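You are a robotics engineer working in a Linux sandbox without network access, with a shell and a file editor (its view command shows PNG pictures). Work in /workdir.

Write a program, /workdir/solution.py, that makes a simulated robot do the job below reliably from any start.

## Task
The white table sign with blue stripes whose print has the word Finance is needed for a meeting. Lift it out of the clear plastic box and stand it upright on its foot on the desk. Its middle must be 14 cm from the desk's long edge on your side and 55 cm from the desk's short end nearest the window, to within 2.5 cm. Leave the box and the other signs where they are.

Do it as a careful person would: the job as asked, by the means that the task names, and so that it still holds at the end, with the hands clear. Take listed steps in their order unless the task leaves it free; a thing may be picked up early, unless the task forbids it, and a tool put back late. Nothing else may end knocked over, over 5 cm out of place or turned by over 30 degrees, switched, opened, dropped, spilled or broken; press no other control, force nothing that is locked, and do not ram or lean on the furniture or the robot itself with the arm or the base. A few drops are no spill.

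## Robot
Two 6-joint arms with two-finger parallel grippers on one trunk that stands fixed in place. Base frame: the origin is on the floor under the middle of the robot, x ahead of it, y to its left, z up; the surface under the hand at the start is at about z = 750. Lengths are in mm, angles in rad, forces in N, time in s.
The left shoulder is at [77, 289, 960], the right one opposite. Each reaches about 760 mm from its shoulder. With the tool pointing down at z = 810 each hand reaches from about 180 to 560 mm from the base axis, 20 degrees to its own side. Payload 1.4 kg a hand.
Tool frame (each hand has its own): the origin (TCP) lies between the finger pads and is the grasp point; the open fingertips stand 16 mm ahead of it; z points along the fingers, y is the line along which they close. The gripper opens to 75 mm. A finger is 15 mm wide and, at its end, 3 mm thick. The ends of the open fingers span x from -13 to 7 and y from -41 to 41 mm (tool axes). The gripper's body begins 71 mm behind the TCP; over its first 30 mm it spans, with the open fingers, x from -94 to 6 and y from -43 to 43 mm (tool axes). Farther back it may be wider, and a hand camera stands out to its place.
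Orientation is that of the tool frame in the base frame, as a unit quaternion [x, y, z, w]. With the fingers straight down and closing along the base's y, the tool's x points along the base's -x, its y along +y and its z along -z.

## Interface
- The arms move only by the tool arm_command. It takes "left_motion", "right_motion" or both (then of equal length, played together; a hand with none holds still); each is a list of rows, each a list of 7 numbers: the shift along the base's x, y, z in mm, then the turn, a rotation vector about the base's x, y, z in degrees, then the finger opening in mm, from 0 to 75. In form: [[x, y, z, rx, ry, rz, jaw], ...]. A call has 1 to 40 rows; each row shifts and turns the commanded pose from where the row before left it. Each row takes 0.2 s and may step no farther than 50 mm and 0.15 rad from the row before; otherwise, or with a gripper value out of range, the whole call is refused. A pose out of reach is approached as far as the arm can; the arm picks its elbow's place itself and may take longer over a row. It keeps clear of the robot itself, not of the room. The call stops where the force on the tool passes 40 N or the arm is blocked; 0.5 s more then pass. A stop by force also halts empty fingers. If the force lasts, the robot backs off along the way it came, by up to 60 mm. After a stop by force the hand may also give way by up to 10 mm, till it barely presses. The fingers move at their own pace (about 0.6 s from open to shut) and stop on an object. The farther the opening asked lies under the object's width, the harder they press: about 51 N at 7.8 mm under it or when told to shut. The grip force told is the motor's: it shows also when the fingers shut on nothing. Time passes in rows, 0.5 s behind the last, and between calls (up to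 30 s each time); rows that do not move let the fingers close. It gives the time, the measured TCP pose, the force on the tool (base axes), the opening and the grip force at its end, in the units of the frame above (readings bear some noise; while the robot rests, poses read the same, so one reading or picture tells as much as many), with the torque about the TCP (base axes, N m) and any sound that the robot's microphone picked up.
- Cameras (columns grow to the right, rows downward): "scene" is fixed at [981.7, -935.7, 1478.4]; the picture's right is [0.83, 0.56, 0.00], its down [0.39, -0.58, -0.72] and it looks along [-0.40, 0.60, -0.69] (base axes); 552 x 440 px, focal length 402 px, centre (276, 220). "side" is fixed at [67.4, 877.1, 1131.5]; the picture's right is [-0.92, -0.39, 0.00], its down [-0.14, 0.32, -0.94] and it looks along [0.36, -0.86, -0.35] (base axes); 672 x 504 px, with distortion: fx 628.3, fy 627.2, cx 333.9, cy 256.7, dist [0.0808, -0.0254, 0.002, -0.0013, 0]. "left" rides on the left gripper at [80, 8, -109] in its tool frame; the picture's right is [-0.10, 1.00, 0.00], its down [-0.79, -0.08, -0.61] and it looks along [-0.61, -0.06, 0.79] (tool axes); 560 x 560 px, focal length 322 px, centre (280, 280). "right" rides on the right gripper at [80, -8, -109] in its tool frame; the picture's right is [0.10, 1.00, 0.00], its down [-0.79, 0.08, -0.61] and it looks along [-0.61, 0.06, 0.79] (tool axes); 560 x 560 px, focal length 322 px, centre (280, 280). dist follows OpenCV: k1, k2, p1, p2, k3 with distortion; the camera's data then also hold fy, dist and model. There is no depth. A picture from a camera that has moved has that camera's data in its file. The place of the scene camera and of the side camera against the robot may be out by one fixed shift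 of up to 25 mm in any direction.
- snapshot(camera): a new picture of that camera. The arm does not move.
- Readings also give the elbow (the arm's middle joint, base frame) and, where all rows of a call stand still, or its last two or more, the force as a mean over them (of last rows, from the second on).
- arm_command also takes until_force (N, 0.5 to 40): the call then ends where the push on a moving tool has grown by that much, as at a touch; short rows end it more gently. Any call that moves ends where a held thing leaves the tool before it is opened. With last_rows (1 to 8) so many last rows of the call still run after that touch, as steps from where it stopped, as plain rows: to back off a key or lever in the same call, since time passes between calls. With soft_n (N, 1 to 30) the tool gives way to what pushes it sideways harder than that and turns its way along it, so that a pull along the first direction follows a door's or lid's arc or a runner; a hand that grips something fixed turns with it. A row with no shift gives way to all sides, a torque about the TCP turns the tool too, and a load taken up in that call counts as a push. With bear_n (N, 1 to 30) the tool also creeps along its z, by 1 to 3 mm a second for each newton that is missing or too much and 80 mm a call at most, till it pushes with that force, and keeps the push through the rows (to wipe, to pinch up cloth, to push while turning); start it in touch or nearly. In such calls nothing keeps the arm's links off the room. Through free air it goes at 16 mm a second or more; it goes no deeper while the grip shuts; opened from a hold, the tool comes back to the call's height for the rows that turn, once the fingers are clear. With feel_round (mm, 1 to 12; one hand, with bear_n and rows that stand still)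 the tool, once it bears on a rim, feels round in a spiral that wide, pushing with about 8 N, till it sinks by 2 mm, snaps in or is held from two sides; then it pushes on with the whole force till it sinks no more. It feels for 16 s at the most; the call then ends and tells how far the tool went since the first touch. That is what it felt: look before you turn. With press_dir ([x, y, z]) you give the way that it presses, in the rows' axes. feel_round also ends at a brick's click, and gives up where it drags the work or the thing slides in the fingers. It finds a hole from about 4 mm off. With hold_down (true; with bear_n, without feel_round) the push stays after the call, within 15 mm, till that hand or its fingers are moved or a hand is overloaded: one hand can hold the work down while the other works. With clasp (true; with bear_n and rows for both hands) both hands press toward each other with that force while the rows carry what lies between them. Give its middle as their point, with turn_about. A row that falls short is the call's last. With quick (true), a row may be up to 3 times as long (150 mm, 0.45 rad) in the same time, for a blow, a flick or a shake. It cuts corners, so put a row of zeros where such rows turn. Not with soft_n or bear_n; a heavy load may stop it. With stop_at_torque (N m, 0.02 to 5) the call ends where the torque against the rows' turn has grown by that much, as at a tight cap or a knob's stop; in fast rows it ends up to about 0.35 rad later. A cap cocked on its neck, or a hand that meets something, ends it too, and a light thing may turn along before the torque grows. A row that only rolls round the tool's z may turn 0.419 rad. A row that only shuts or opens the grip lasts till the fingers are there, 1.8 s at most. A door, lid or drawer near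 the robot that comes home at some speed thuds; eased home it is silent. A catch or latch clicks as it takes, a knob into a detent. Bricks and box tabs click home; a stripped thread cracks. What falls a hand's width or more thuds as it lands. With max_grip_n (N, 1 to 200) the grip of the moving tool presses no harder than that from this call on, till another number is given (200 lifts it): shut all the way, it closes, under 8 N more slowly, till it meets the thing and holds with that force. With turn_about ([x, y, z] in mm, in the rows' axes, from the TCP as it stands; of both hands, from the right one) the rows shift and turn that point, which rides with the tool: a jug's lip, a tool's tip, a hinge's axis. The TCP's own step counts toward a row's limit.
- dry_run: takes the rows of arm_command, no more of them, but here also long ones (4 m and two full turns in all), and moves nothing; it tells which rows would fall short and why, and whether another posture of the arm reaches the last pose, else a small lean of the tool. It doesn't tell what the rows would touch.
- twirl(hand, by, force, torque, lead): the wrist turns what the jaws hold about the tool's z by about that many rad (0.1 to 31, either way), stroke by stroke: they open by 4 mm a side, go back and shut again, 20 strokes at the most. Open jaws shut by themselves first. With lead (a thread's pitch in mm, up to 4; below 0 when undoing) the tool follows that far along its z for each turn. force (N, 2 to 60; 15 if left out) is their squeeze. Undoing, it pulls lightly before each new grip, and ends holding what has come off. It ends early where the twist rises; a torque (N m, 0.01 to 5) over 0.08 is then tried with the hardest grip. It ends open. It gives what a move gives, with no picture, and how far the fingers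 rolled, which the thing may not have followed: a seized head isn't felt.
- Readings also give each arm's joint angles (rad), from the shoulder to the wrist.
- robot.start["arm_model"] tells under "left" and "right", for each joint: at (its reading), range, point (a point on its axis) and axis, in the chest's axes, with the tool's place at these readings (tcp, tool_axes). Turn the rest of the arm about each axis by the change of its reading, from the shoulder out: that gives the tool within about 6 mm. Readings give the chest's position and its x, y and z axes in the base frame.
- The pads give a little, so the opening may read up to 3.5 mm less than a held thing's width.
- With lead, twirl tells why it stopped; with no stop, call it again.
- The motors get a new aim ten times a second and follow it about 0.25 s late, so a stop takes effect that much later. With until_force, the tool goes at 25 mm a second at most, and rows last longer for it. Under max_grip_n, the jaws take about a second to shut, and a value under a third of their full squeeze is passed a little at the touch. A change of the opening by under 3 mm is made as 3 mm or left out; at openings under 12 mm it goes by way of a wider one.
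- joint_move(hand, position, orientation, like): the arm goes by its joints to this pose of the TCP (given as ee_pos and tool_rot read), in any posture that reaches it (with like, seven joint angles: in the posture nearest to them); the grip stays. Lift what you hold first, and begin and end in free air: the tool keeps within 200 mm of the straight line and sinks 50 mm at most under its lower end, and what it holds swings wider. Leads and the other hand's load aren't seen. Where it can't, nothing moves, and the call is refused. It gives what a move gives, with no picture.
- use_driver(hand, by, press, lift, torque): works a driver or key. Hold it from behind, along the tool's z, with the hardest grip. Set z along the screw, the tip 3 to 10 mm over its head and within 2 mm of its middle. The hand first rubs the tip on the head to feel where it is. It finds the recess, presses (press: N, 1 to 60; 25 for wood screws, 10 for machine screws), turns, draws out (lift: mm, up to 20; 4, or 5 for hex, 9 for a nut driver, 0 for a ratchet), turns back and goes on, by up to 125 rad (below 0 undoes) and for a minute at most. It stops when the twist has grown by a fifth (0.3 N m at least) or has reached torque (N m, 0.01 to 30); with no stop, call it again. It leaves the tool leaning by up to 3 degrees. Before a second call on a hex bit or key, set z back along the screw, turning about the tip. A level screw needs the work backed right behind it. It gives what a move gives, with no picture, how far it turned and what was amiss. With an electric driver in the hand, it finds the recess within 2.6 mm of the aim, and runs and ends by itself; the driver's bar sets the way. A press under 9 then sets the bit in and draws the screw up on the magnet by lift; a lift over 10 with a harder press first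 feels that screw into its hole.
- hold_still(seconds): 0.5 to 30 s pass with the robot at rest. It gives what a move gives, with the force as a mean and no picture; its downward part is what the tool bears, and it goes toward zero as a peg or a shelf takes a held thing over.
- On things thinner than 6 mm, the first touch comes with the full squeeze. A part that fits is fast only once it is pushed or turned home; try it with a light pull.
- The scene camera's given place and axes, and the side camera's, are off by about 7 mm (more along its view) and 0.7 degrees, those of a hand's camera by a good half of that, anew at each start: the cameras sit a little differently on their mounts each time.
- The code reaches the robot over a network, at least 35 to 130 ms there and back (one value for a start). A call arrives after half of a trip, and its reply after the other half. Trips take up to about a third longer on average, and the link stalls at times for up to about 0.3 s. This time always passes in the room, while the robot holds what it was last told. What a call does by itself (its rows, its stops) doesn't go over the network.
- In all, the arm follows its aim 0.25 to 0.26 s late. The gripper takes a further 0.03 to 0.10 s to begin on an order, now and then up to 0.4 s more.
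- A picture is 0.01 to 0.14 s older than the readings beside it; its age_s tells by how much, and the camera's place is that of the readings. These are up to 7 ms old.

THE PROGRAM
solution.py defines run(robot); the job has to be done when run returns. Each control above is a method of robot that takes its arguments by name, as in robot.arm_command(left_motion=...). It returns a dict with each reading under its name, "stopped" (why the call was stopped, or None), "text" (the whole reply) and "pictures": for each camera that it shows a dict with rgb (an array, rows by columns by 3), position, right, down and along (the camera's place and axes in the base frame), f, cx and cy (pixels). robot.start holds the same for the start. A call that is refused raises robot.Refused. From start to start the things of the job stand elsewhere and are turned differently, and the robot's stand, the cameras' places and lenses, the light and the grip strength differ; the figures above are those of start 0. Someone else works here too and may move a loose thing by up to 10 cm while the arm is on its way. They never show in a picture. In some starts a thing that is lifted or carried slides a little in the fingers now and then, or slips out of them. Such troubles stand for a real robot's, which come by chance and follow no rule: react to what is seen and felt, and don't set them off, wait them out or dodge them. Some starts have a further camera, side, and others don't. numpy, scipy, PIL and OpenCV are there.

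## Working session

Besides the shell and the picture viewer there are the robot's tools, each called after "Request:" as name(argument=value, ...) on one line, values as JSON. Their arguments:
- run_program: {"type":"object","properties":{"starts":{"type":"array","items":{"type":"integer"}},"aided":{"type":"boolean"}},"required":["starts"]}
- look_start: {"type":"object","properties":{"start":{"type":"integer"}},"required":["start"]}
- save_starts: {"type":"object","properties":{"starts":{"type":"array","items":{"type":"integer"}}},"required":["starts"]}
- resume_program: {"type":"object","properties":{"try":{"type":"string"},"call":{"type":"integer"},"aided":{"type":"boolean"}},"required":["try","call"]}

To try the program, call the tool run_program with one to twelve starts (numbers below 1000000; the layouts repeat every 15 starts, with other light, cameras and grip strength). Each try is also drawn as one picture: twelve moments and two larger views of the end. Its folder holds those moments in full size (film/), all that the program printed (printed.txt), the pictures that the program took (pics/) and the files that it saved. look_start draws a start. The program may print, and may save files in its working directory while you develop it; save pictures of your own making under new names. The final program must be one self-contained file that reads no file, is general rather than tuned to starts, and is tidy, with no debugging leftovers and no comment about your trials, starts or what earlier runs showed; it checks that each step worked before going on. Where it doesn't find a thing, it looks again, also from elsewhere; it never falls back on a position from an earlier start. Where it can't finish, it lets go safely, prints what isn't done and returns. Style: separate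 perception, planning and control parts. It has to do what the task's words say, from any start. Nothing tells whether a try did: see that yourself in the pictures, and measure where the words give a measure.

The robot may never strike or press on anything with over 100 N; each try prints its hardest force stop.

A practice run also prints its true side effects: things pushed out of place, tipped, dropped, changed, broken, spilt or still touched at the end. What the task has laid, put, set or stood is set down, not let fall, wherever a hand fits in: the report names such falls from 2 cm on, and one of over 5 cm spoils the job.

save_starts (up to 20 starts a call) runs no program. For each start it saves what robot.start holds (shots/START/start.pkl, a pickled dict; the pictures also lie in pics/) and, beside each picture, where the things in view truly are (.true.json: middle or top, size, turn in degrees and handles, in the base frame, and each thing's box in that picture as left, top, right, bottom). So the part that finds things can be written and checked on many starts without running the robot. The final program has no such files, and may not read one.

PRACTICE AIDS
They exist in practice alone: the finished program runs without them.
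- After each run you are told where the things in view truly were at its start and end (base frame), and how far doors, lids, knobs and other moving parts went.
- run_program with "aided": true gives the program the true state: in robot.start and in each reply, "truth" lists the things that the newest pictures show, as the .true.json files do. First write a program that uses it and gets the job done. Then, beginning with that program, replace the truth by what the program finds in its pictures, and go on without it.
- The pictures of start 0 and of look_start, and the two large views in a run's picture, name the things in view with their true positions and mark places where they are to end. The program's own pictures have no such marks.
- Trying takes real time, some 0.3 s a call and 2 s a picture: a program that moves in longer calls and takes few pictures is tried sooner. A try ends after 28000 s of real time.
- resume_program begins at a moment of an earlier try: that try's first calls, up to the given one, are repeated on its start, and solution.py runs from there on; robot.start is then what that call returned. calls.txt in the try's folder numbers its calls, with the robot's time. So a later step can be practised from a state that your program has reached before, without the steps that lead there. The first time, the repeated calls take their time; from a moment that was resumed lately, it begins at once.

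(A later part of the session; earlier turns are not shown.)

View /workdir/dev/m_scene_0.png

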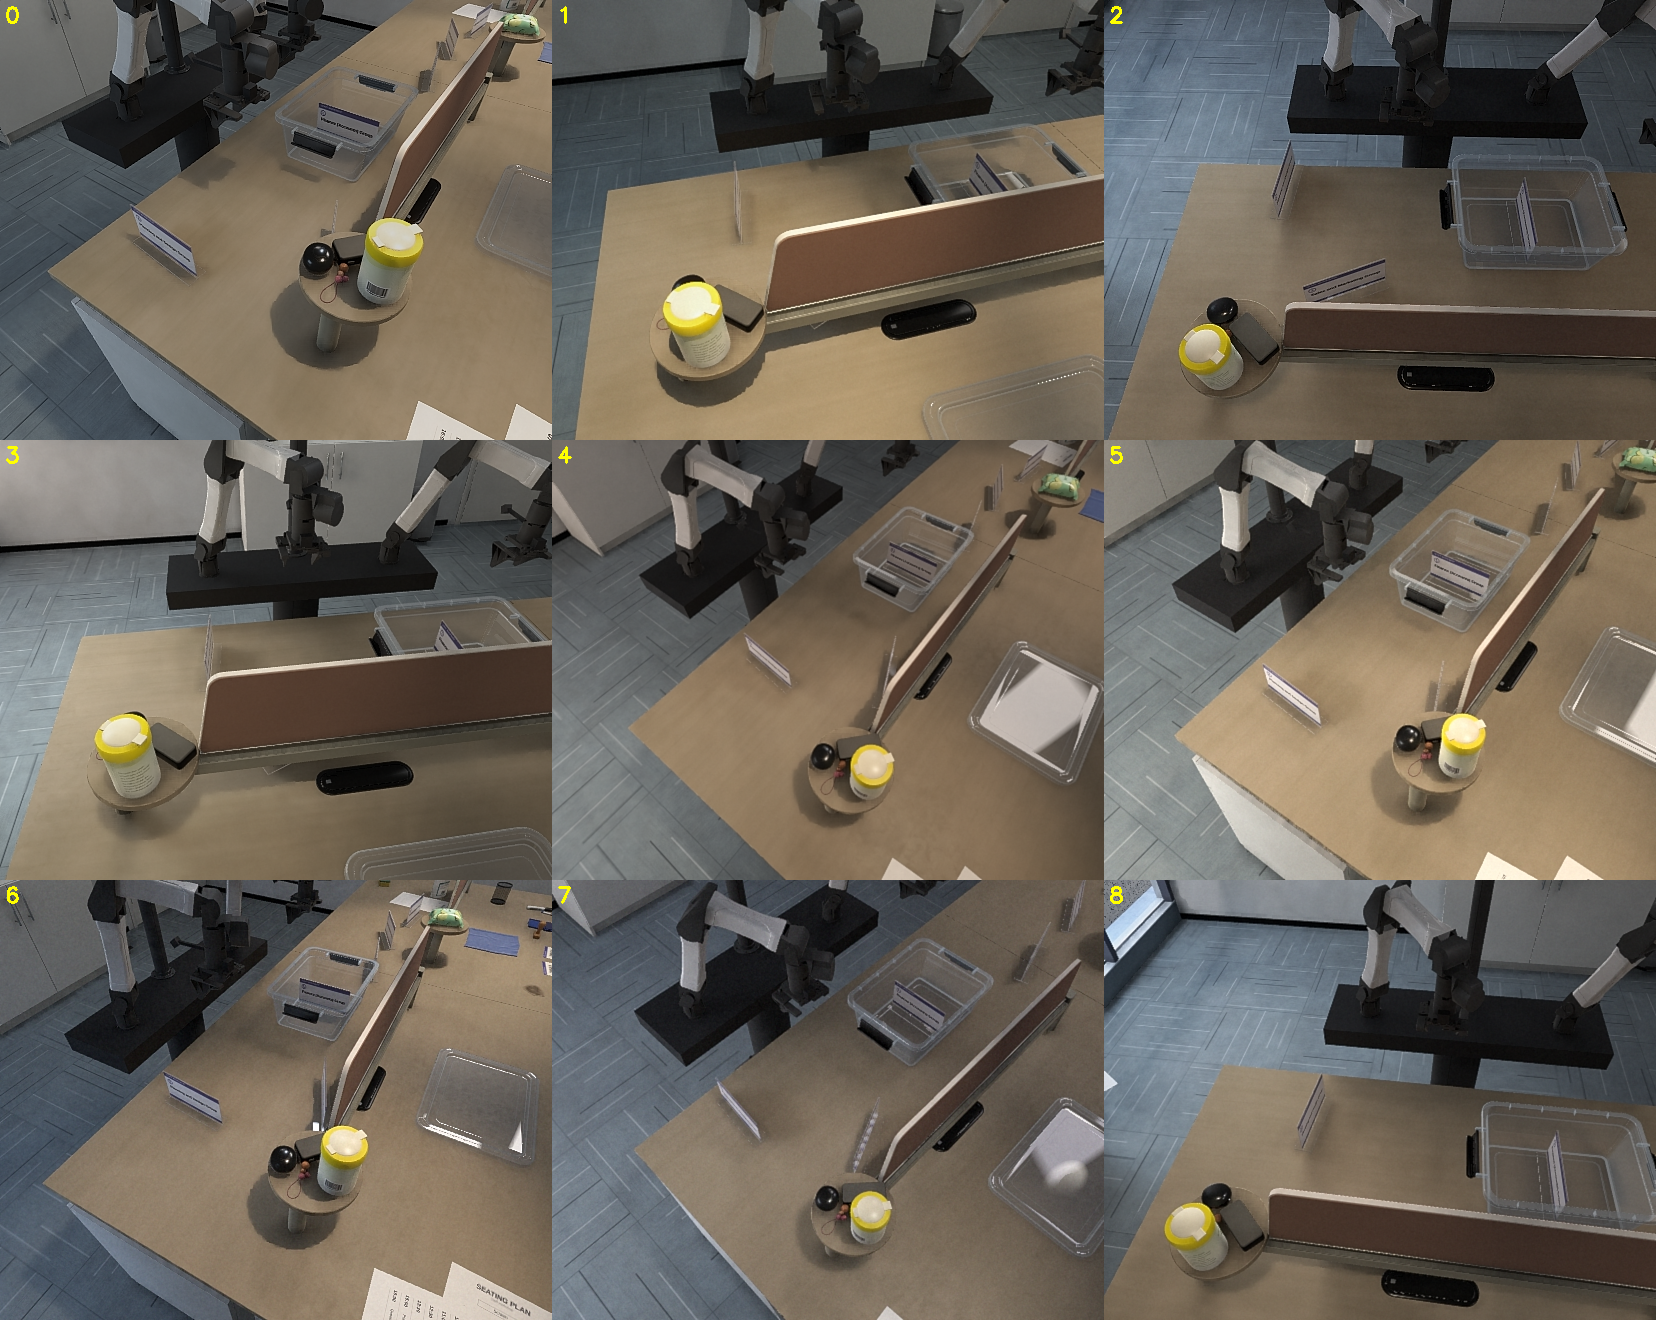

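View /workdir/dev/m_scene_9.png

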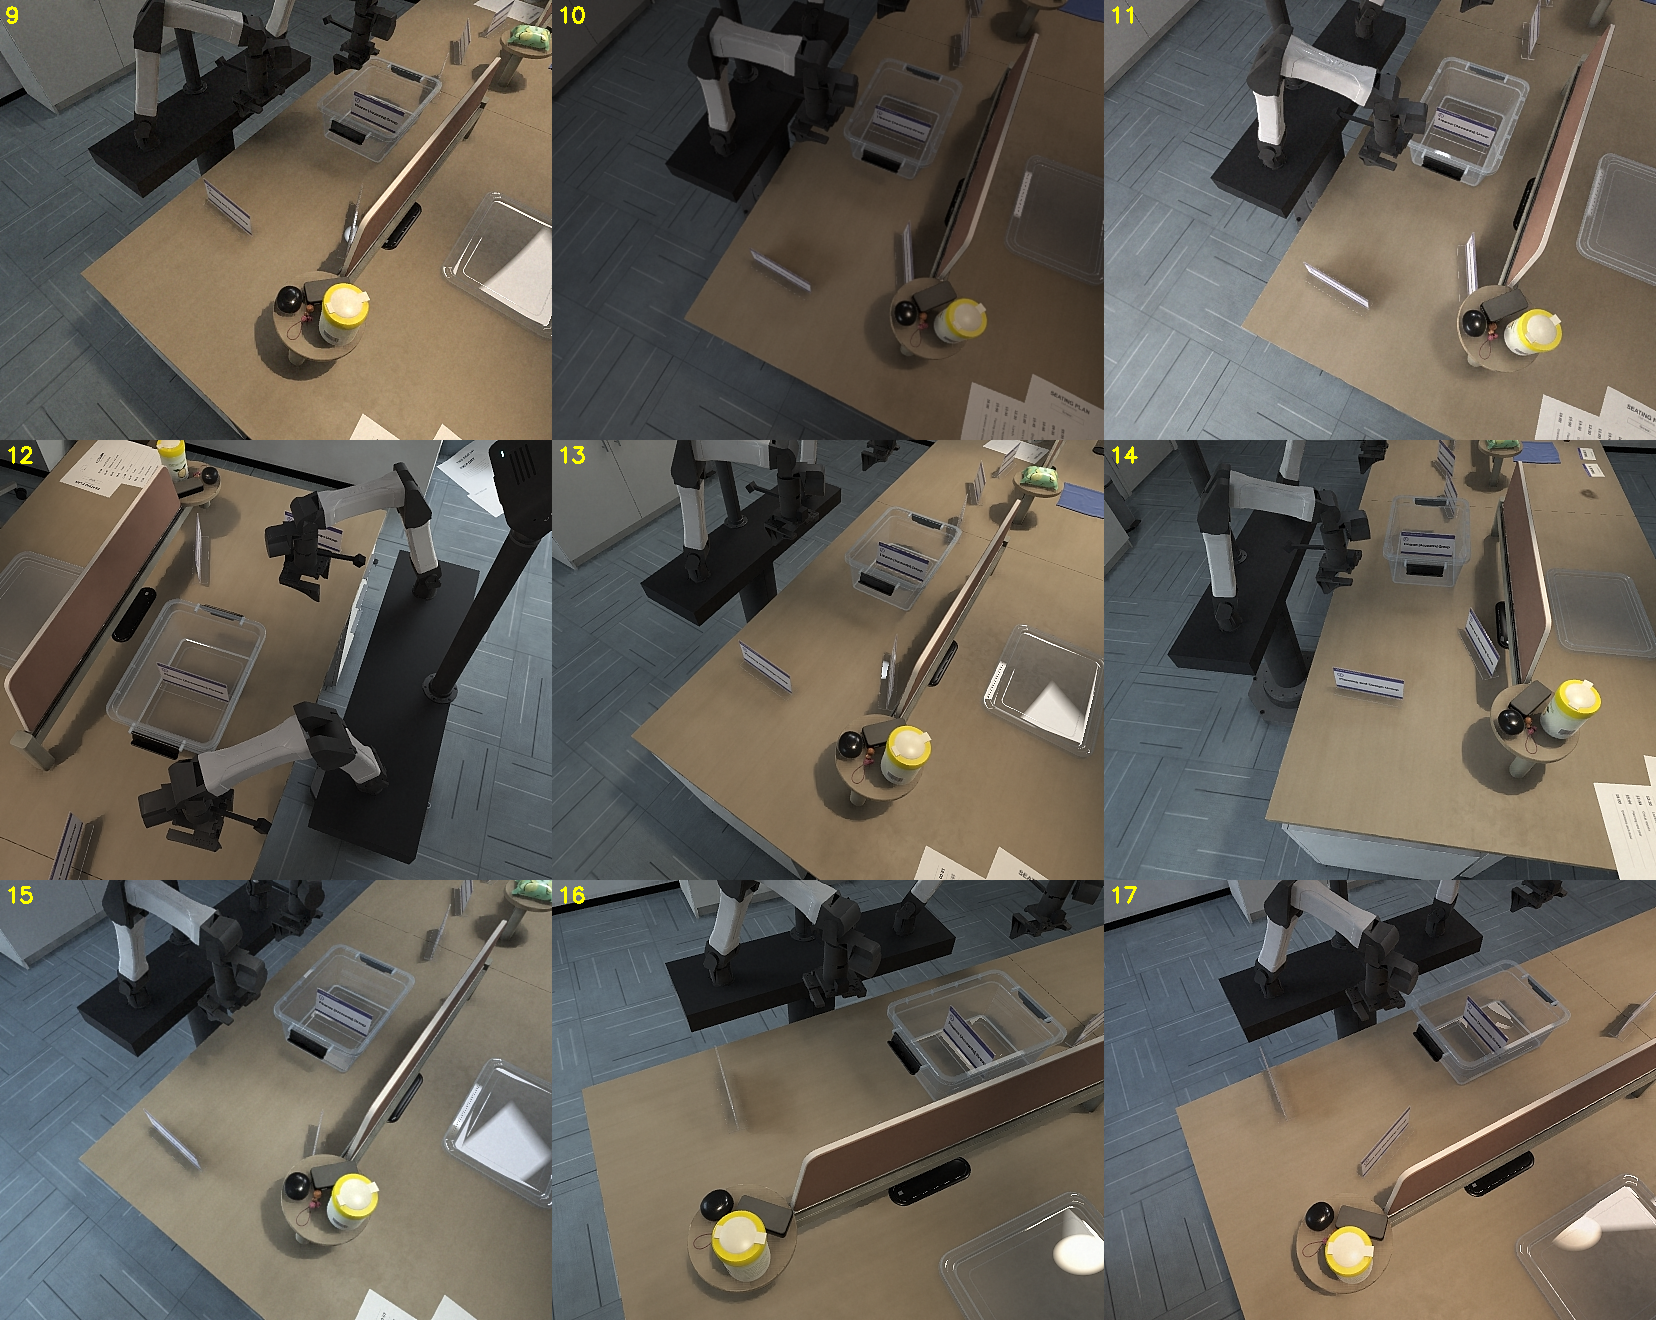

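View /workdir/dev/m_side_0.png

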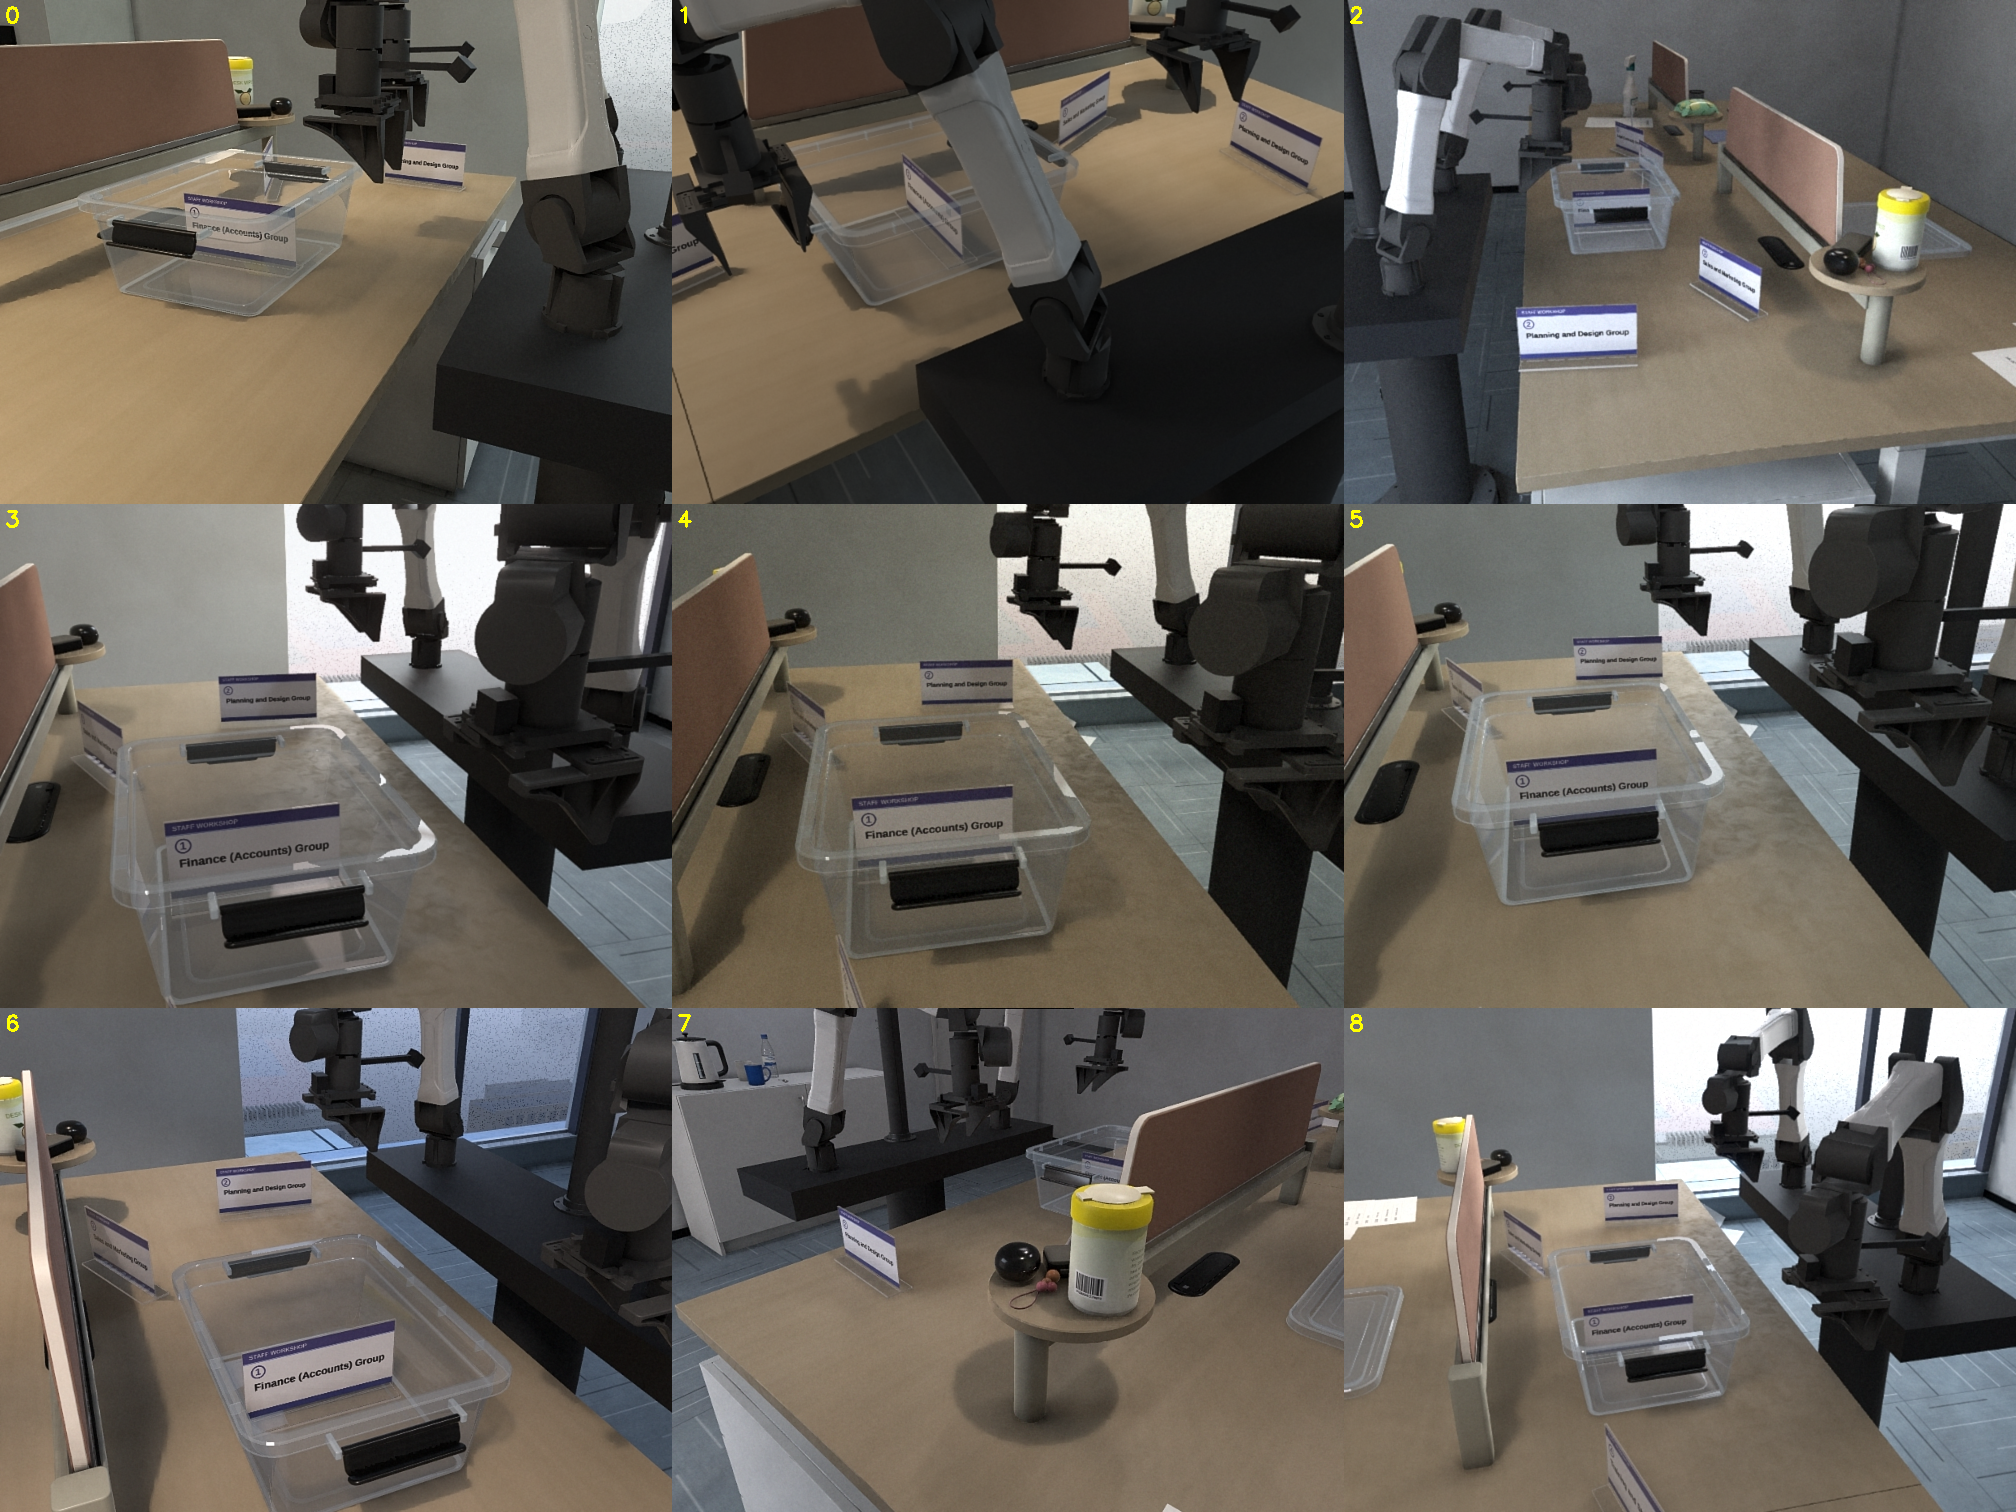

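View /workdir/dev/m_left_0.png

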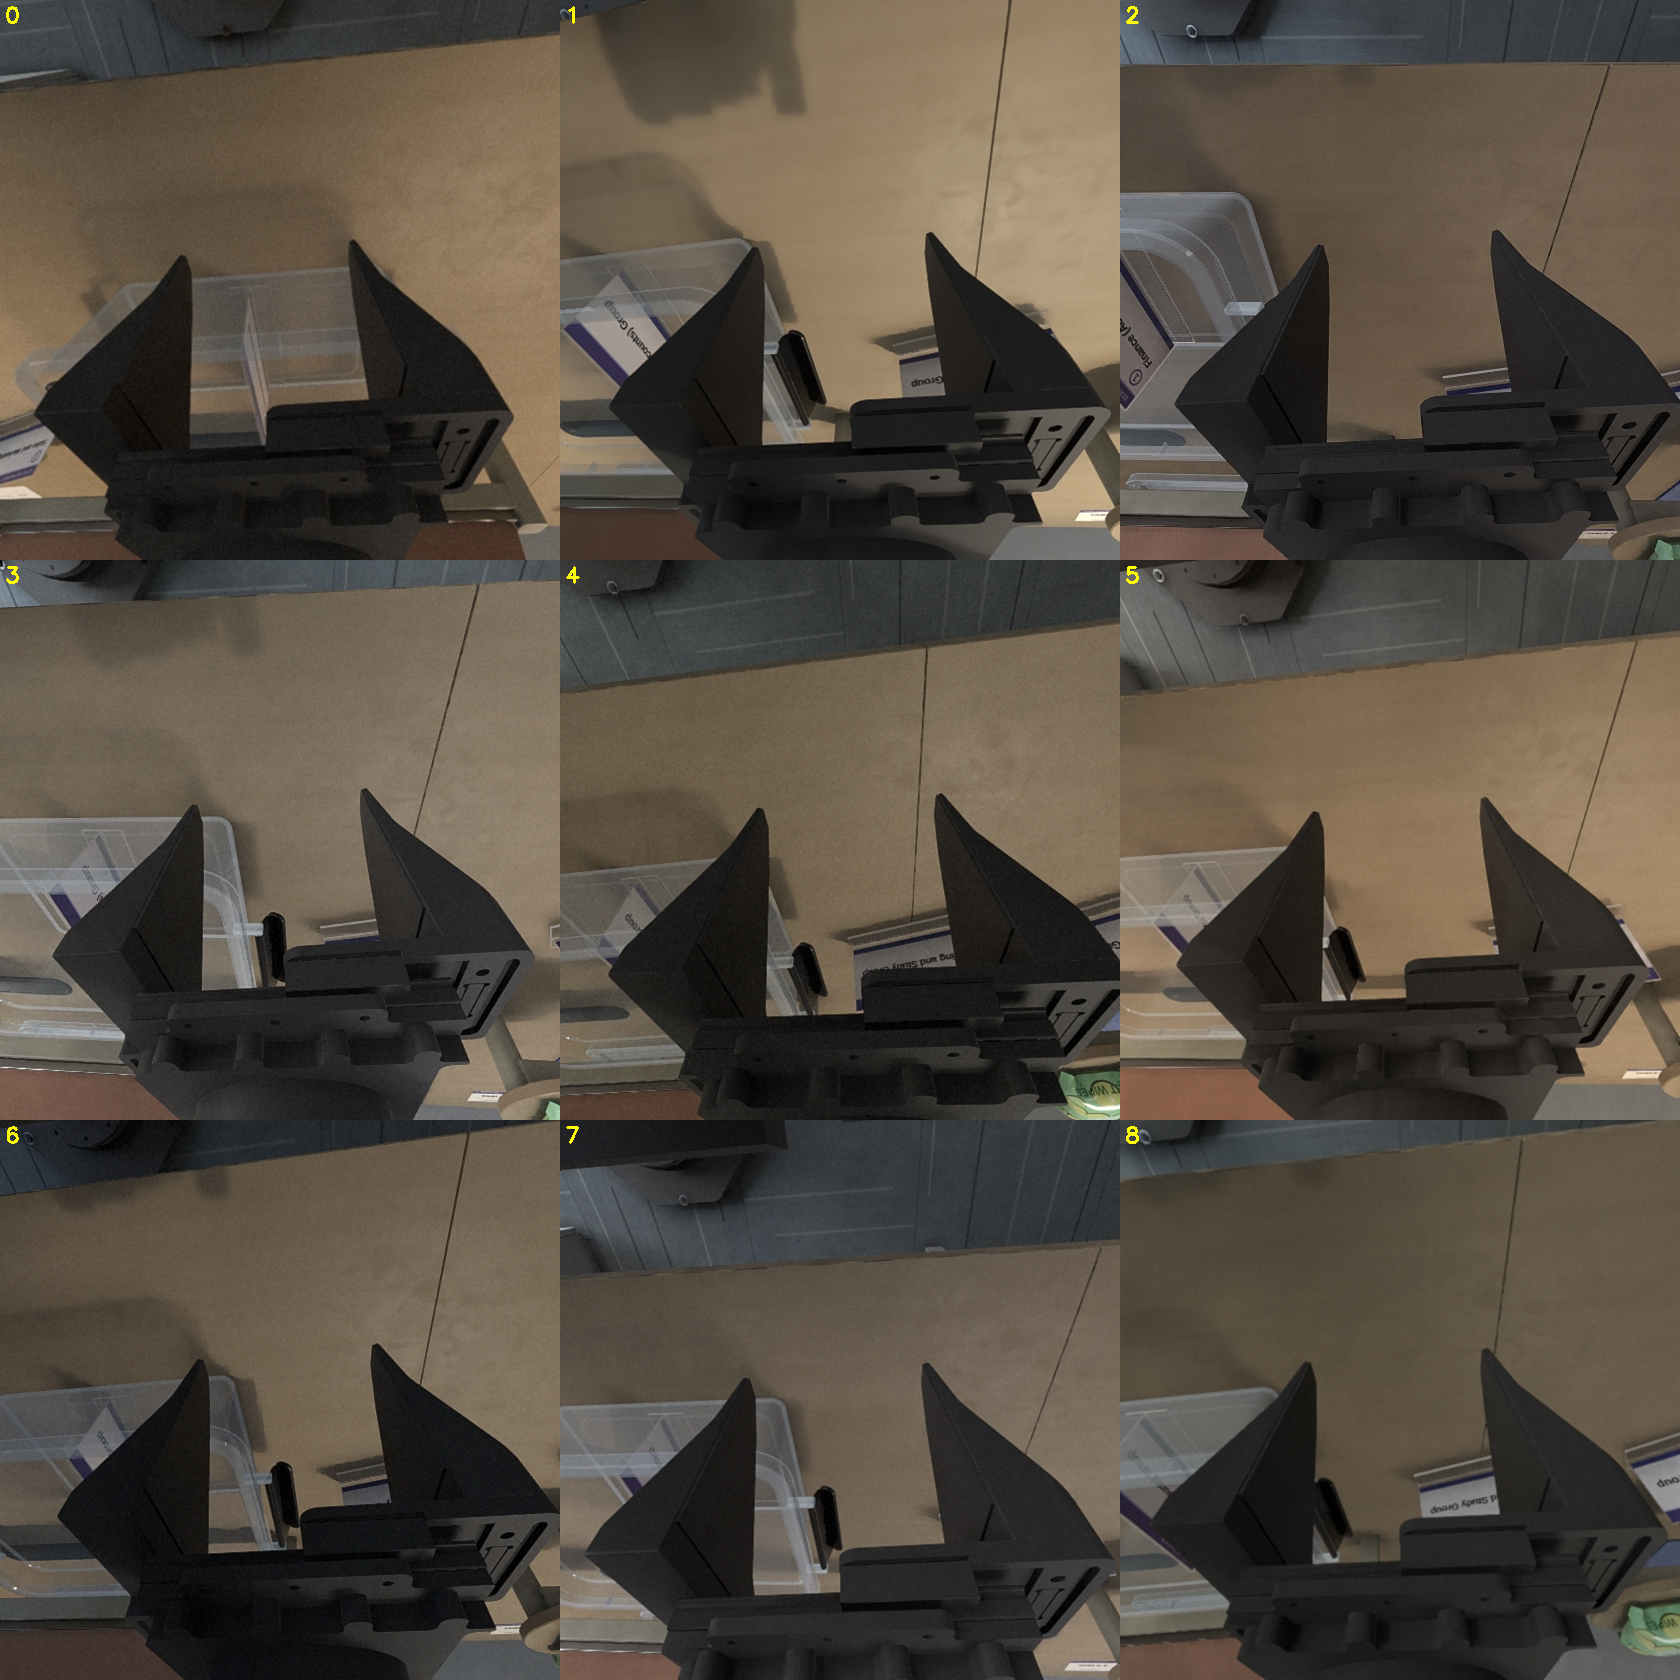

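```bash
cd /workdir; cat > dev/kin.py <<'E'
import numpy as np
from scipy.spatial.transform import Rotation as Rot
from scipy.optimize import least_squares
def rv(v): return Rot.from_rotvec(v).as_matrix()
def toolR(yaw,tilt,lean=0):
    return rv([0,0,np.radians(yaw)])@rv([np.radians(lean),0,0])@rv([0,-np.radians(tilt),0])@np.diag([-1.,1,-1])
class Arm:
    def __init__(s,start,side):
        m=start['arm_model'][side]; s.idx=[0,1,3,4,5,6]
        s.at=np.array(m['at'])[s.idx]; s.rng=np.array(m['range'])[s.idx]
        c=np.array(start['chest position'])
        s.pt=np.array(m['point'])[s.idx]+c; s.ax=np.array(m['axis'])[s.idx]; s.ax/=np.linalg.norm(s.ax,axis=1)[:,None]
        s.tcp=np.array(m['tcp'])+c; s.R=Rot.from_matrix(np.array(m['tool_axes']).T).as_matrix()
    def fk(s,q,full=False):
        R=np.eye(3);t=np.zeros(3);P=[];A=[]
        for i in range(6):
            P.append(R@s.pt[i]+t);A.append(R@s.ax[i])
            r=rv(s.ax[i]*(q[i]-s.at[i])); t=t+R@(s.pt[i]-r@s.pt[i]); R=R@r
        if full: return R@s.tcp+t,R@s.R,np.array(P),np.array(A)
        return R@s.tcp+t,R@s.R
    def ik(s,p,R,q0=None):
        q=s.at.copy() if q0 is None else q0.copy()
        for it in range(100):
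            pp,RR,P,A=s.fk(q,True)
            e=np.r_[p-pp,200*Rot.from_matrix(R@RR.T).as_rotvec()]
            if np.linalg.norm(e)<0.1: break
            J=np.vstack([np.cross(A,pp-P).T,200*A.T])
            d=np.linalg.solve(J.T@J+100*np.eye(6),J.T@e); d*=min(1,0.3/np.abs(d).max())
            q=np.clip(q+d,s.rng[:,0],s.rng[:,1])
        return q,np.linalg.norm(e)
E
python3 - <<'E'
import sys;sys.path.insert(0,'dev')
from kin import *
import pickle
d=pickle.load(open('shots/0/start.pkl','rb'))
L=Arm(d,'left');Rr=Arm(d,'right')
np.set_printoptions(precision=2,suppress=True)
for xy in [(620,242),(570,72),(520,71),(473,219),(520,338),(620,140),(570,-20),(700,242)]:
  for z in (840,1010):
    print(xy,z,[ (t,round(L.ik(np.r_[xy,z],toolR(0,t))[0][2],2) if L.ik(np.r_[xy,z],toolR(0,t))[1]<1 else None) for t in (0,10,15,20,25,30,35,40)])
E
```

```text
(620, 242) 840 [(0, None), (10, None), (15, None), (20, np.float64(0.24)), (25, np.float64(0.81)), (30, np.float64(1.05)), (35, np.float64(1.24)), (40, np.float64(1.39))]
(620, 242) 1010 [(0, None), (10, None), (15, None), (20, None), (25, None), (30, None), (35, None), (40, np.float64(0.78))]
(570, 72) 840 [(0, None), (10, None), (15, None), (20, np.float64(0.33)), (25, np.float64(0.8)), (30, np.float64(1.02)), (35, np.float64(1.2)), (40, np.float64(1.35))]
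(570, 72) 1010 [(0, None), (10, None), (15, None), (20, None), (25, None), (30, None), (35, None), (40, np.float64(0.68))]
(520, 71) 840 [(0, None), (10, np.float64(0.54)), (15, np.float64(0.86)), (20, np.float64(1.06)), (25, np.float64(1.23)), (30, np.float64(1.38)), (35, np.float64(1.51)), (40, np.float64(1.62))]
(520, 71) 1010 [(0, None), (10, None), (15, None), (20, None), (25, None), (30, np.float64(0.63)), (35, np.float64(0.91)), (40, np.float64(1.1))]
(473, 219) 840 [(0, np.float64(1.18)), (10, np.float64(1.47)), (15, np.float64(1.6)), (20, np.float64(1.72)), (25, np.float64(1.84)), (30, np.float64(1.95)), (35, np.float64(2.05)), (40, np.float64(2.15))]
(473, 219) 1010 [(0, None), (10, np.float64(0.76)), (15, np.float64(0.98)), (20, np.float64(1.15)), (25, np.float64(1.3)), (30, np.float64(1.44)), (35, np.float64(1.57)), (40, np.float64(1.69))]
(520, 338) 840 [(0, np.float64(0.74)), (10, np.float64(1.18)), (15, np.float64(1.34)), (20, np.float64(1.49)), (25, np.float64(1.62)), (30, np.float64(1.75)), (35, np.float64(1.86)), (40, np.float64(1.97))]
(520, 338) 1010 [(0, None), (10, None), (15, None), (20, np.float64(0.81)), (25, np.float64(1.03)), (30, np.float64(1.22)), (35, np.float64(1.37)), (40, np.float64(1.51))]
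(620, 140) 840 [(0, None), (10, None), (15, None), (20, None), (25, np.float64(0.24)), (30, np.float64(0.8)), (35, np.float64(1.04)), (40, np.float64(1.22))]
(620, 140) 1010 [(0, None), (10, None), (15, None), (20, None), (25, None), (30, None), (35, None), (40, None)]
(570, -20) 840 [(0, None), (10, None), (15, None), (20, None), (25, None), (30, None), (35, np.float64(0.62)), (40, np.float64(0.88))]
(570, -20) 1010 [(0, None), (10, None), (15, None), (20, None), (25, None), (30, None), (35, None), (40, None)]
(700, 242) 840 [(0, None), (10, None), (15, None), (20, None), (25, None), (30, None), (35, None), (40, np.float64(0.53))]
(700, 242) 1010 [(0, None), (10, None), (15, None), (20, None), (25, None), (30, None), (35, None), (40, None)]
```

```bash
cd /workdir; cat > dev/exp_common.py <<'E'
import pickle, time
np.set_printoptions(precision=1,suppress=True,linewidth=160)
class Ex:
    def __init__(s,robot):
        s.r=robot; s.last=robot.start; s.log=[]; s.cmd={}; s.jaw={}
        s.arm={h:Arm(robot.start,h) for h in ('left','right')}
        for h in s.arm: s.cmd[h]=s.pose(h); s.jaw[h]=75
        s.truth=robot.start.get('truth')
    def pose(s,h): return np.array(s.last[h+'_ee_pos']),Rot.from_quat(s.last[h+'_tool_rot']).as_matrix()
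    def note(s,tag,rep):
        if 'left_ee_pos' in rep: s.last=rep
        if rep.get('truth'): s.truth=rep['truth']
        s.log.append((tag,rep))
        return rep
    def rows(s,h,p,R,n,jaw):
        p0,R0=s.cmd[h]; dp=np.array(p,float)-p0; w=Rot.from_matrix(R@R0.T).as_rotvec()
        u=np.linspace(0,1,n+1); u=u*u*(3-2*u); du=np.diff(u)
        return [list(map(float,np.r_[dp*k,np.degrees(w)*k,jaw])) for k in du]
    def go(s,tag,speed=40,**tg):
        kw={k:tg.pop(k) for k in list(tg) if k not in('left','right')}
        n=2
        for h,t in tg.items():
            p0,R0=s.cmd[h]
            n=max(n,int(np.ceil(1.5*np.linalg.norm(t[0]-p0)/speed)),int(np.ceil(1.5*Rot.from_matrix(t[1]@R0.T).magnitude()/0.14)))
        a={}
        for h,t in tg.items():
            if len(t)>2: s.jaw[h]=t[2]
            a[h+'_motion']=s.rows(h,t[0],t[1],n,s.jaw[h]); s.cmd[h]=(np.array(t[0],float),t[1])
        rep=s.note(tag,s.r.arm_command(**a,**kw))
        for h in tg:
            p,R=s.pose(h)
            print(tag,h,'t',rep['time'],'cmd',s.cmd[h][0],'err',p-s.cmd[h][0],np.degrees(Rot.from_matrix(R@s.cmd[h][1].T).as_rotvec()),'F',rep[h+'_force'],'w',rep[h+'_width'],rep[h+'_grip_force'],rep['stopped'],list(rep.get('pictures',{})))
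        return rep
    def snap(s,tag,c):
        return s.note(tag,s.r.snapshot(camera=c))
    def save(s): pickle.dump(s.log,open('log.pkl','wb'))
def things(tr):
    return tr['things'] if isinstance(tr,dict) else tr
E
cat > dev/exp1.py <<'E'
def run(robot):
    e=Ex(robot); e.log.append(('start',robot.start))
    T=things(robot.start['truth'])
    box=[t for t in T if t['name']=='clear storage box'][0]
    def sign():
        S=[t for t in things(e.truth) if t['name']=='table sign']
        return min(S,key=lambda t:np.linalg.norm(np.array(t['centre'])-box['centre']))
    desk=[t for t in T if t['name']=='right desk'][0]
    goal=np.array(desk['top'])+[-150,-70,0]
    c=np.array(sign()['centre'])
    e.go('up',left=(e.cmd['left'][0]*[1,1,0]+[0,0,1050],toolR(0,10)),right=(e.cmd['right'][0]*[1,1,0]+[0,0,1050],toolR(0,10)))
    rep=e.go('survey',left=(np.array([360,470,1100]),toolR(-45,35)),right=(np.array([360,-230,1100]),toolR(50,35)))
    print(rep['text']); print(rep.keys())
    r=e.snap('survey','left'); print(r['text'],r.keys()); e.snap('survey','right')
    e.go('zero',left=e.cmd['left'],right=e.cmd['right'])
    e.go('zero',left=e.cmd['left'],right=e.cmd['right'])
    e.go('view2',left=(np.array([c[0]-150,c[1]+130,1020]),toolR(-15,30)),right=(np.array([300,-560,1050]),toolR(-50,25)))
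    e.snap('view2','left');e.snap('view2','right')
    g=np.array([c[0]-55,c[1],848]); R=toolR(0,35)
    e.go('pre',left=(g+[-30,0,110],R),right=(np.array([300,-400,1050]),toolR(45,30)))
    e.snap('pre','left');e.snap('pre','right')
    e.go('pre2',left=(g+[0,0,50],R)); e.snap('pre2','left')
    e.go('down',left=(g,R),speed=15); e.snap('down','left'); e.snap('down','side')
    e.go('close',left=(g,R,0)); e.go('close',left=(g,R,0)); e.snap('close','left');e.snap('close','side')
    print(sign())
    e.go('lift',left=(g+[-10,0,175],R),speed=25); e.snap('lift','left');e.snap('lift','right');e.snap('lift','side')
    print([t for t in things(e.truth) if t['name']=='table sign'])
    yaw=-45; R2=toolR(yaw,35); g2=goal+[-55*np.cos(np.radians(yaw)),-55*np.sin(np.radians(yaw)),94]
    e.go('back',left=(np.array([360,g[1],1023]),R),right=(np.array([230,-520,1050]),toolR(30,25)))
    e.go('carry',left=(g2*[1,1,0]+[-50,50,1010],R2)); e.snap('carry','right')
    e.go('over',left=(g2+[0,0,25],R2)); e.snap('over','right'); e.snap('over','scene')
    print([t for t in things(e.truth) if t['name']=='table sign'])
    for k in range(10):
        e.go('set',left=(e.cmd['left'][0]+[0,0,-4],R2))
    e.go('open',left=(*e.cmd['left'],50));e.go('open',left=(*e.cmd['left'],50))
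    e.go('away',left=(e.cmd['left'][0]+[-30,30,100],R2)); e.snap('away','right');e.snap('away','left')
    print(goal,[t for t in things(e.truth) if t['name']=='table sign'])
    e.save()
E
cat dev/kin.py dev/exp_common.py dev/exp1.py > solution.py
```

```text
(no output)
```

Request:
run_program(starts=[0], aided=true)

```text
start 0: the program ran to its end; ended at 46 s after 46 calls; force stops 0; side effects: none; picture: runs/002_start0/film.png
truly, at the start (base frame, mm): table sign middle [570.0, 72.0, 808.0], turned 0.0 degrees; right desk top [540.0, -130.0, 750.0], turned -90.0 degrees; right latch of the clear box middle [571.0, -134.0, 860.0], turned to 158.0 degrees (shut 0.0, open 158.0); clear storage box middle [569.0, 74.0, 822.0], turned -89.0 degrees; left latch of the clear box middle [567.0, 282.0, 860.0], turned to 158.0 degrees (shut 0.0, open 158.0); table sign middle [446.0, -569.0, 804.0], turned 174.0 degrees; table sign middle [761.0, -377.0, 804.0], turned -67.0 degrees
truly, at the end (base frame, mm): table sign middle [570.0, 72.0, 808.0], turned 0.0 degrees; right desk top [540.0, -130.0, 750.0], turned -90.0 degrees; right latch of the clear box middle [571.0, -134.0, 860.0], turned to 158.0 degrees (shut 0.0, open 158.0); table sign middle [446.0, -569.0, 804.0], turned 174.0 degrees; clear storage box middle [569.0, 74.0, 822.0], turned -89.0 degrees
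truly, parts that move: right latch of the clear box turns from 0 (shut) to 158 (open) degrees: 158 at the start, 158 to 158 on the way, 158 at the end; left latch of the clear box turns from 0 (shut) to 158 (open) degrees: 158 at the start, 158 to 158 on the way, 158 at the end; right cable flap turns from 0 (shut) to 100 (open) degrees: -0 at the start, -0 to -0 on the way, -0 at the end
 301.1 -111.1 1010. ] err [ -5.3 -58.4 -18.7] [1.3 3.6 8.4] F [-3.6, 8.5, -3.6] w 0.0 39.4 None []
over left t 31.4 cmd [ 351.1 -161.1  869. ] err [ -4.8 -61.9 -14.5] [1.2 3.4 8.1] F [0.9, -4.3, 1.1] w 0.0 39.3 None []
[{'name': 'table sign', 'centre': [570.0, 72.0, 808.0], 'size': [200.0, 50.0, 108.0], 'yaw': 0.0, 'tilt': 0, 'foot_top_z': [754.0, 861.0]}, {'name': 'table sign', 'centre': [446.0, -569.0, 804.0], 'size': [200.0, 50.0, 108.0], 'yaw': 174.0, 'tilt': 0, 'foot_top_z': [750.0, 857.0]}, {'name': 'table sign', 'centre': [761.0, -377.0, 804.0], 'size': [200.0, 50.0, 108.0], 'yaw': -67.0, 'tilt': 0, 'foot_top_z': [750.0, 857.0]}]
set left t 32.6 cmd [ 351.1 -161.1  865. ] err [ -5.2 -61.9 -16.4] [1.4 3.6 8.1] F [-1.5, 1.9, 0.2] w 0.0 39.2 None []
set left t 33.7 cmd [ 351.1 -161.1  861. ] err [ -5.7 -62.3 -15.8] [1.4 3.6 8. ] F [1.5, -2.3, 0.4] w 0.0 39.1 None []
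set left t 34.7 cmd [ 351.1 -161.1  857. ] err [ -6.2 -61.3 -18.3] [1.6 3.7 8.2] F [1.3, -3.2, 0.3] w 0.0 39.7 None []
set left t 35.7 cmd [ 351.1 -161.1  853. ] err [ -6.1 -61.1 -19.5] [1.7 3.6 8.2] F [1.1, -1.7, 0.5] w 0.0 39.5 None []
set left t 36.8 cmd [ 351.1 -161.1  849. ] err [ -6.  -60.5 -20.3] [1.7 3.6 8.2] F [-1.6, 1.8, 0.5] w 0.0 38.9 None []
set left t 37.9 cmd [ 351.1 -161.1  845. ] err [ -6.2 -61.9 -16.8] [1.5 3.6 8.2] F [0.0, -0.6, 0.8] w 0.0 39.5 None []
set left t 38.9 cmd [ 351.1 -161.1  841. ] err [ -6.1 -62.  -15.7] [1.4 3.6 8. ] F [-0.4, -1.6, 0.7] w 0.0 39.5 None []
set left t 40.0 cmd [ 351.1 -161.1  837. ] err [ -6.9 -60.9 -17.9] [1.6 3.6 8.1] F [4.3, -8.4, -0.3] w 0.0 39.4 None []
set left t 41.0 cmd [ 351.1 -161.1  833. ] err [ -6.2 -62.4 -14.6] [1.2 3.4 8.1] F [1.2, -2.2, 2.3] w 0.0 39.1 None []
set left t 42.0 cmd [ 351.1 -161.1  829. ] err [ -4.8 -63.3 -11. ] [0.9 3.3 8. ] F [-0.6, -0.1, 0.6] w 0.0 39.2 None []
open left t 43.4 cmd [ 351.1 -161.1  829. ] err [ -5.3 -63.5 -11.7] [1.  3.2 7.8] F [-0.6, 1.9, 1.5] w 49.8 0.1 None []
open left t 44.5 cmd [ 351.1 -161.1  829. ] err [ -5.3 -63.5 -11.8] [1.  3.2 7.8] F [0.1, 1.1, 1.6] w 49.8 0.0 None []
away left t 46.1 cmd [ 321.1 -131.1  929. ] err [ -6.  -61.3 -28.5] [2.1 4.2 7.5] F [3.7, -5.2, 0.0] w 49.8 0.1 None []
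[ 390. -200.  750.] [{'name': 'table sign', 'centre': [570.0, 72.0, 808.0], 'size': [200.0, 50.0, 108.0], 'yaw': 0.0, 'tilt': 0, 'foot_top_z': [754.0, 861.0]}, {'name': 'table sign', 'centre': [446.0, -569.0, 804.0], 'size': [200.0, 50.0, 108.0], 'yaw': 174.0, 'tilt': 0, 'foot_top_z': [750.0, 857.0]}]
```

```bash
cd /workdir; ls runs/002_start0 runs/002_start0/pics | head -70 | tr '\n' ' '; grep -v "^\[{\|^set\|_rot\|torque\|elbow" runs/002_start0/printed.txt | cut -c1-220 | head -48
```

```text
runs/002_start0: calls.txt film film.png log.pkl pics printed.txt solution.py  runs/002_start0/pics: 000_left.json 000_left.png 000_right.json 000_right.png 000_scene.json 000_scene.png 000_side.json 000_side.png 003_left.json 003_left.png 004_right.json 004_right.png 010_left.json 010_left.png 011_right.json 011_right.png 013_left.json 013_left.png 014_right.json 014_right.png 017_left.json 017_left.png 019_left.json 019_left.png 020_side.json 020_side.png 023_left.json 023_left.png 024_side.json 024_side.png 027_left.json 027_left.png 028_right.json 028_right.png 029_side.json 029_side.png 032_right.json 032_right.png 035_right.json 035_right.png 036_scene.json 036_scene.png 052_right.json 052_right.png 053_left.json 053_left.png up left t 1.6 cmd [ 314.   116.6 1050. ] err [ 1.6  1.3 -4.6] [ 0.   0.7 -0.2] F [-3.1, 2.8, -4.8] w 75.0 0.2 None []
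up right t 1.6 cmd [ 385.8 -261.8 1050. ] err [ 0.1 -0.1 -4.9] [0.2 0.9 0.2] F [1.6, -0.7, 0.0] w 75.0 0.2 None []
survey left t 4.5 cmd [ 360.  470. 1100.] err [ -9.8 -60.4 -11.9] [2.1 3.8 8. ] F [-2.3, -2.6, -4.5] w 75.0 0.1 None []
survey right t 4.5 cmd [ 360. -230. 1100.] err [ 4.3 -4.3 -7.1] [-1.4  3.3 -5.9] F [3.8, 1.3, 4.1] w 75.0 0.0 None []
time: 4.5
left_ee_pos: [350.2, 409.6, 1088.1]
left_force: [-2.3, -2.6, -4.5]
left_width: 75.0
left_grip_force: 0.1
left_joint angles: [-0.504, 0.089, 0.0, 1.304, 1.525, 1.079, -1.091]
left hand out of reach, approached as far as the arm can: row 11 (row 11: joint 4 at its end (1 is at the shoulder); short by 21.0 mm and 0.052 rad)
right_ee_pos: [364.3, -234.3, 1092.9]
right_force: [3.8, 1.3, 4.1]
right_width: 75.0
right_grip_force: 0.0
right_joint angles: [0.103, -0.038, 0.0, 1.44, 1.3, 1.222, -0.581]
left joints allow a turn about the tool's z of: [0.873, -0.175]
right joints allow a turn about the tool's z of: [2.793, -1.396]
chest position: [-0.0, -0.1, 959.8]
chest axes: [[1.0, 0.0, 0.0], [0.0, 1.0, 0.0], [0.0, 0.0, 1.0]]
taken dict_keys(['stopped', 'text', 'taken', 'truth', 'pictures'])
zero left t 5.7 cmd [ 360.  470. 1100.] err [ -9.8 -60.4 -11.9] [2.1 3.8 8. ] F [-1.6, -2.3, -3.2] w 75.0 0.1 None []
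zero right t 5.7 cmd [ 360. -230. 1100.] err [ 4.2 -4.2 -7.2] [-1.4  3.3 -5.9] F [3.5, 0.9, 2.2] w 75.0 0.0 None []
zero left t 6.8 cmd [ 360.  470. 1100.] err [ -9.8 -60.3 -11.8] [2.1 3.8 8. ] F [-2.4, -2.4, -3.4] w 75.0 0.1 None []
zero right t 6.8 cmd [ 360. -230. 1100.] err [ 4.2 -4.3 -7.2] [-1.4  3.3 -5.9] F [2.8, 1.0, 2.6] w 75.0 0.1 None []
view2 left t 11.2 cmd [ 420.  202. 1020.] err [ -9.1 -60.7 -11.1] [0.  4.2 7.7] F [-5.8, 3.6, -5.2] w 75.0 0.0 None []
view2 right t 11.2 cmd [ 300. -560. 1050.] err [ 4.5 -2.2 -4.7] [ 2.4  1.4 -5.3] F [-1.2, 0.9, -0.9] w 75.0 0.0 None []
pre left t 15.7 cmd [485.  72. 958.] err [ -7.1 -60.6  -7.3] [-1.9  4.   7.1] F [-4.0, 4.9, -1.8] w 75.0 0.0 None []
pre right t 15.7 cmd [ 300. -400. 1050.] err [ 4.4 -6.8 -6.3] [-1.8  2.7 -6.3] F [1.8, -3.0, 1.9] w 75.0 0.1 None []
pre2 left t 17.2 cmd [515.  72. 898.] err [ -6.6 -61.9  -4.9] [-1.7  3.7  8. ] F [-4.5, 3.2, 1.0] w 75.0 0.1 None []
down left t 18.9 cmd [515.  72. 848.] err [ -5.2 -63.1  -3.1] [-1.9  3.5  7.9] F [-6.1, 4.0, 1.4] w 75.0 0.1 None []
close left t 20.7 cmd [515.  72. 848.] err [ -5.9 -63.8  -5.9] [-2.1  3.5  7.8] F [-0.2, -0.6, 0.6] w 0.0 39.6 None []
close left t 21.7 cmd [515.  72. 848.] err [ -5.9 -63.8  -5.9] [-2.1  3.5  7.8] F [1.4, -1.1, 1.9] w 0.0 39.2 None []
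{'name': 'table sign', 'centre': [570.0, 72.0, 808.0], 'size': [200.0, 50.0, 108.0], 'yaw': 0.0, 'tilt': 0, 'foot_top_z': [754.0, 861.0]}
lift left t 24.6 cmd [ 505.   72. 1023.] err [ -7.6 -61.  -19. ] [-1.9  3.8  7.5] F [-3.9, 4.1, -0.7] w 0.0 39.6 None []
back left t 26.9 cmd [ 360.   72. 1023.] err [ -4.6 -61.3 -26.9] [-1.4  4.7  7.4] F [3.3, -5.3, 2.8] w 0.0 39.3 None []
back right t 26.9 cmd [ 230. -520. 1050.] err [ 4.1  0.  -6.1] [-1.   2.1 -5.8] F [0.6, 2.7, -1.8] w 75.0 0.0 None []
carry left t 29.3 cmd [ 301.1 -111.1 1010. ] err [ -5.3 -58.4 -18.7] [1.3 3.6 8.4] F [-3.6, 8.5, -3.6] w 0.0 39.4 None []
over left t 31.4 cmd [ 351.1 -161.1  869. ] err [ -4.8 -61.9 -14.5] [1.2 3.4 8.1] F [0.9, -4.3, 1.1] w 0.0 39.3 None []
open left t 43.4 cmd [ 351.1 -161.1  829. ] err [ -5.3 -63.5 -11.7] [1.  3.2 7.8] F [-0.6, 1.9, 1.5] w 49.8 0.1 None []
open left t 44.5 cmd [ 351.1 -161.1  829. ] err [ -5.3 -63.5 -11.8] [1.  3.2 7.8] F [0.1, 1.1, 1.6] w 49.8 0.0 None []
away left t 46.1 cmd [ 321.1 -131.1  929. ] err [ -6.  -61.3 -28.5] [2.1 4.2 7.5] F [3.7, -5.2, 0.0] w 49.8 0.1 None []
[ 390. -200.  750.] [{'name': 'table sign', 'centre': [570.0, 72.0, 808.0], 'size': [200.0, 50.0, 108.0], 'yaw': 0.0, 'tilt': 0, 'foot_top_z': [754.0, 861.0]}, {'name': 'table sign', 'centre': [446.0, -569.0, 804.0], 'si
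```

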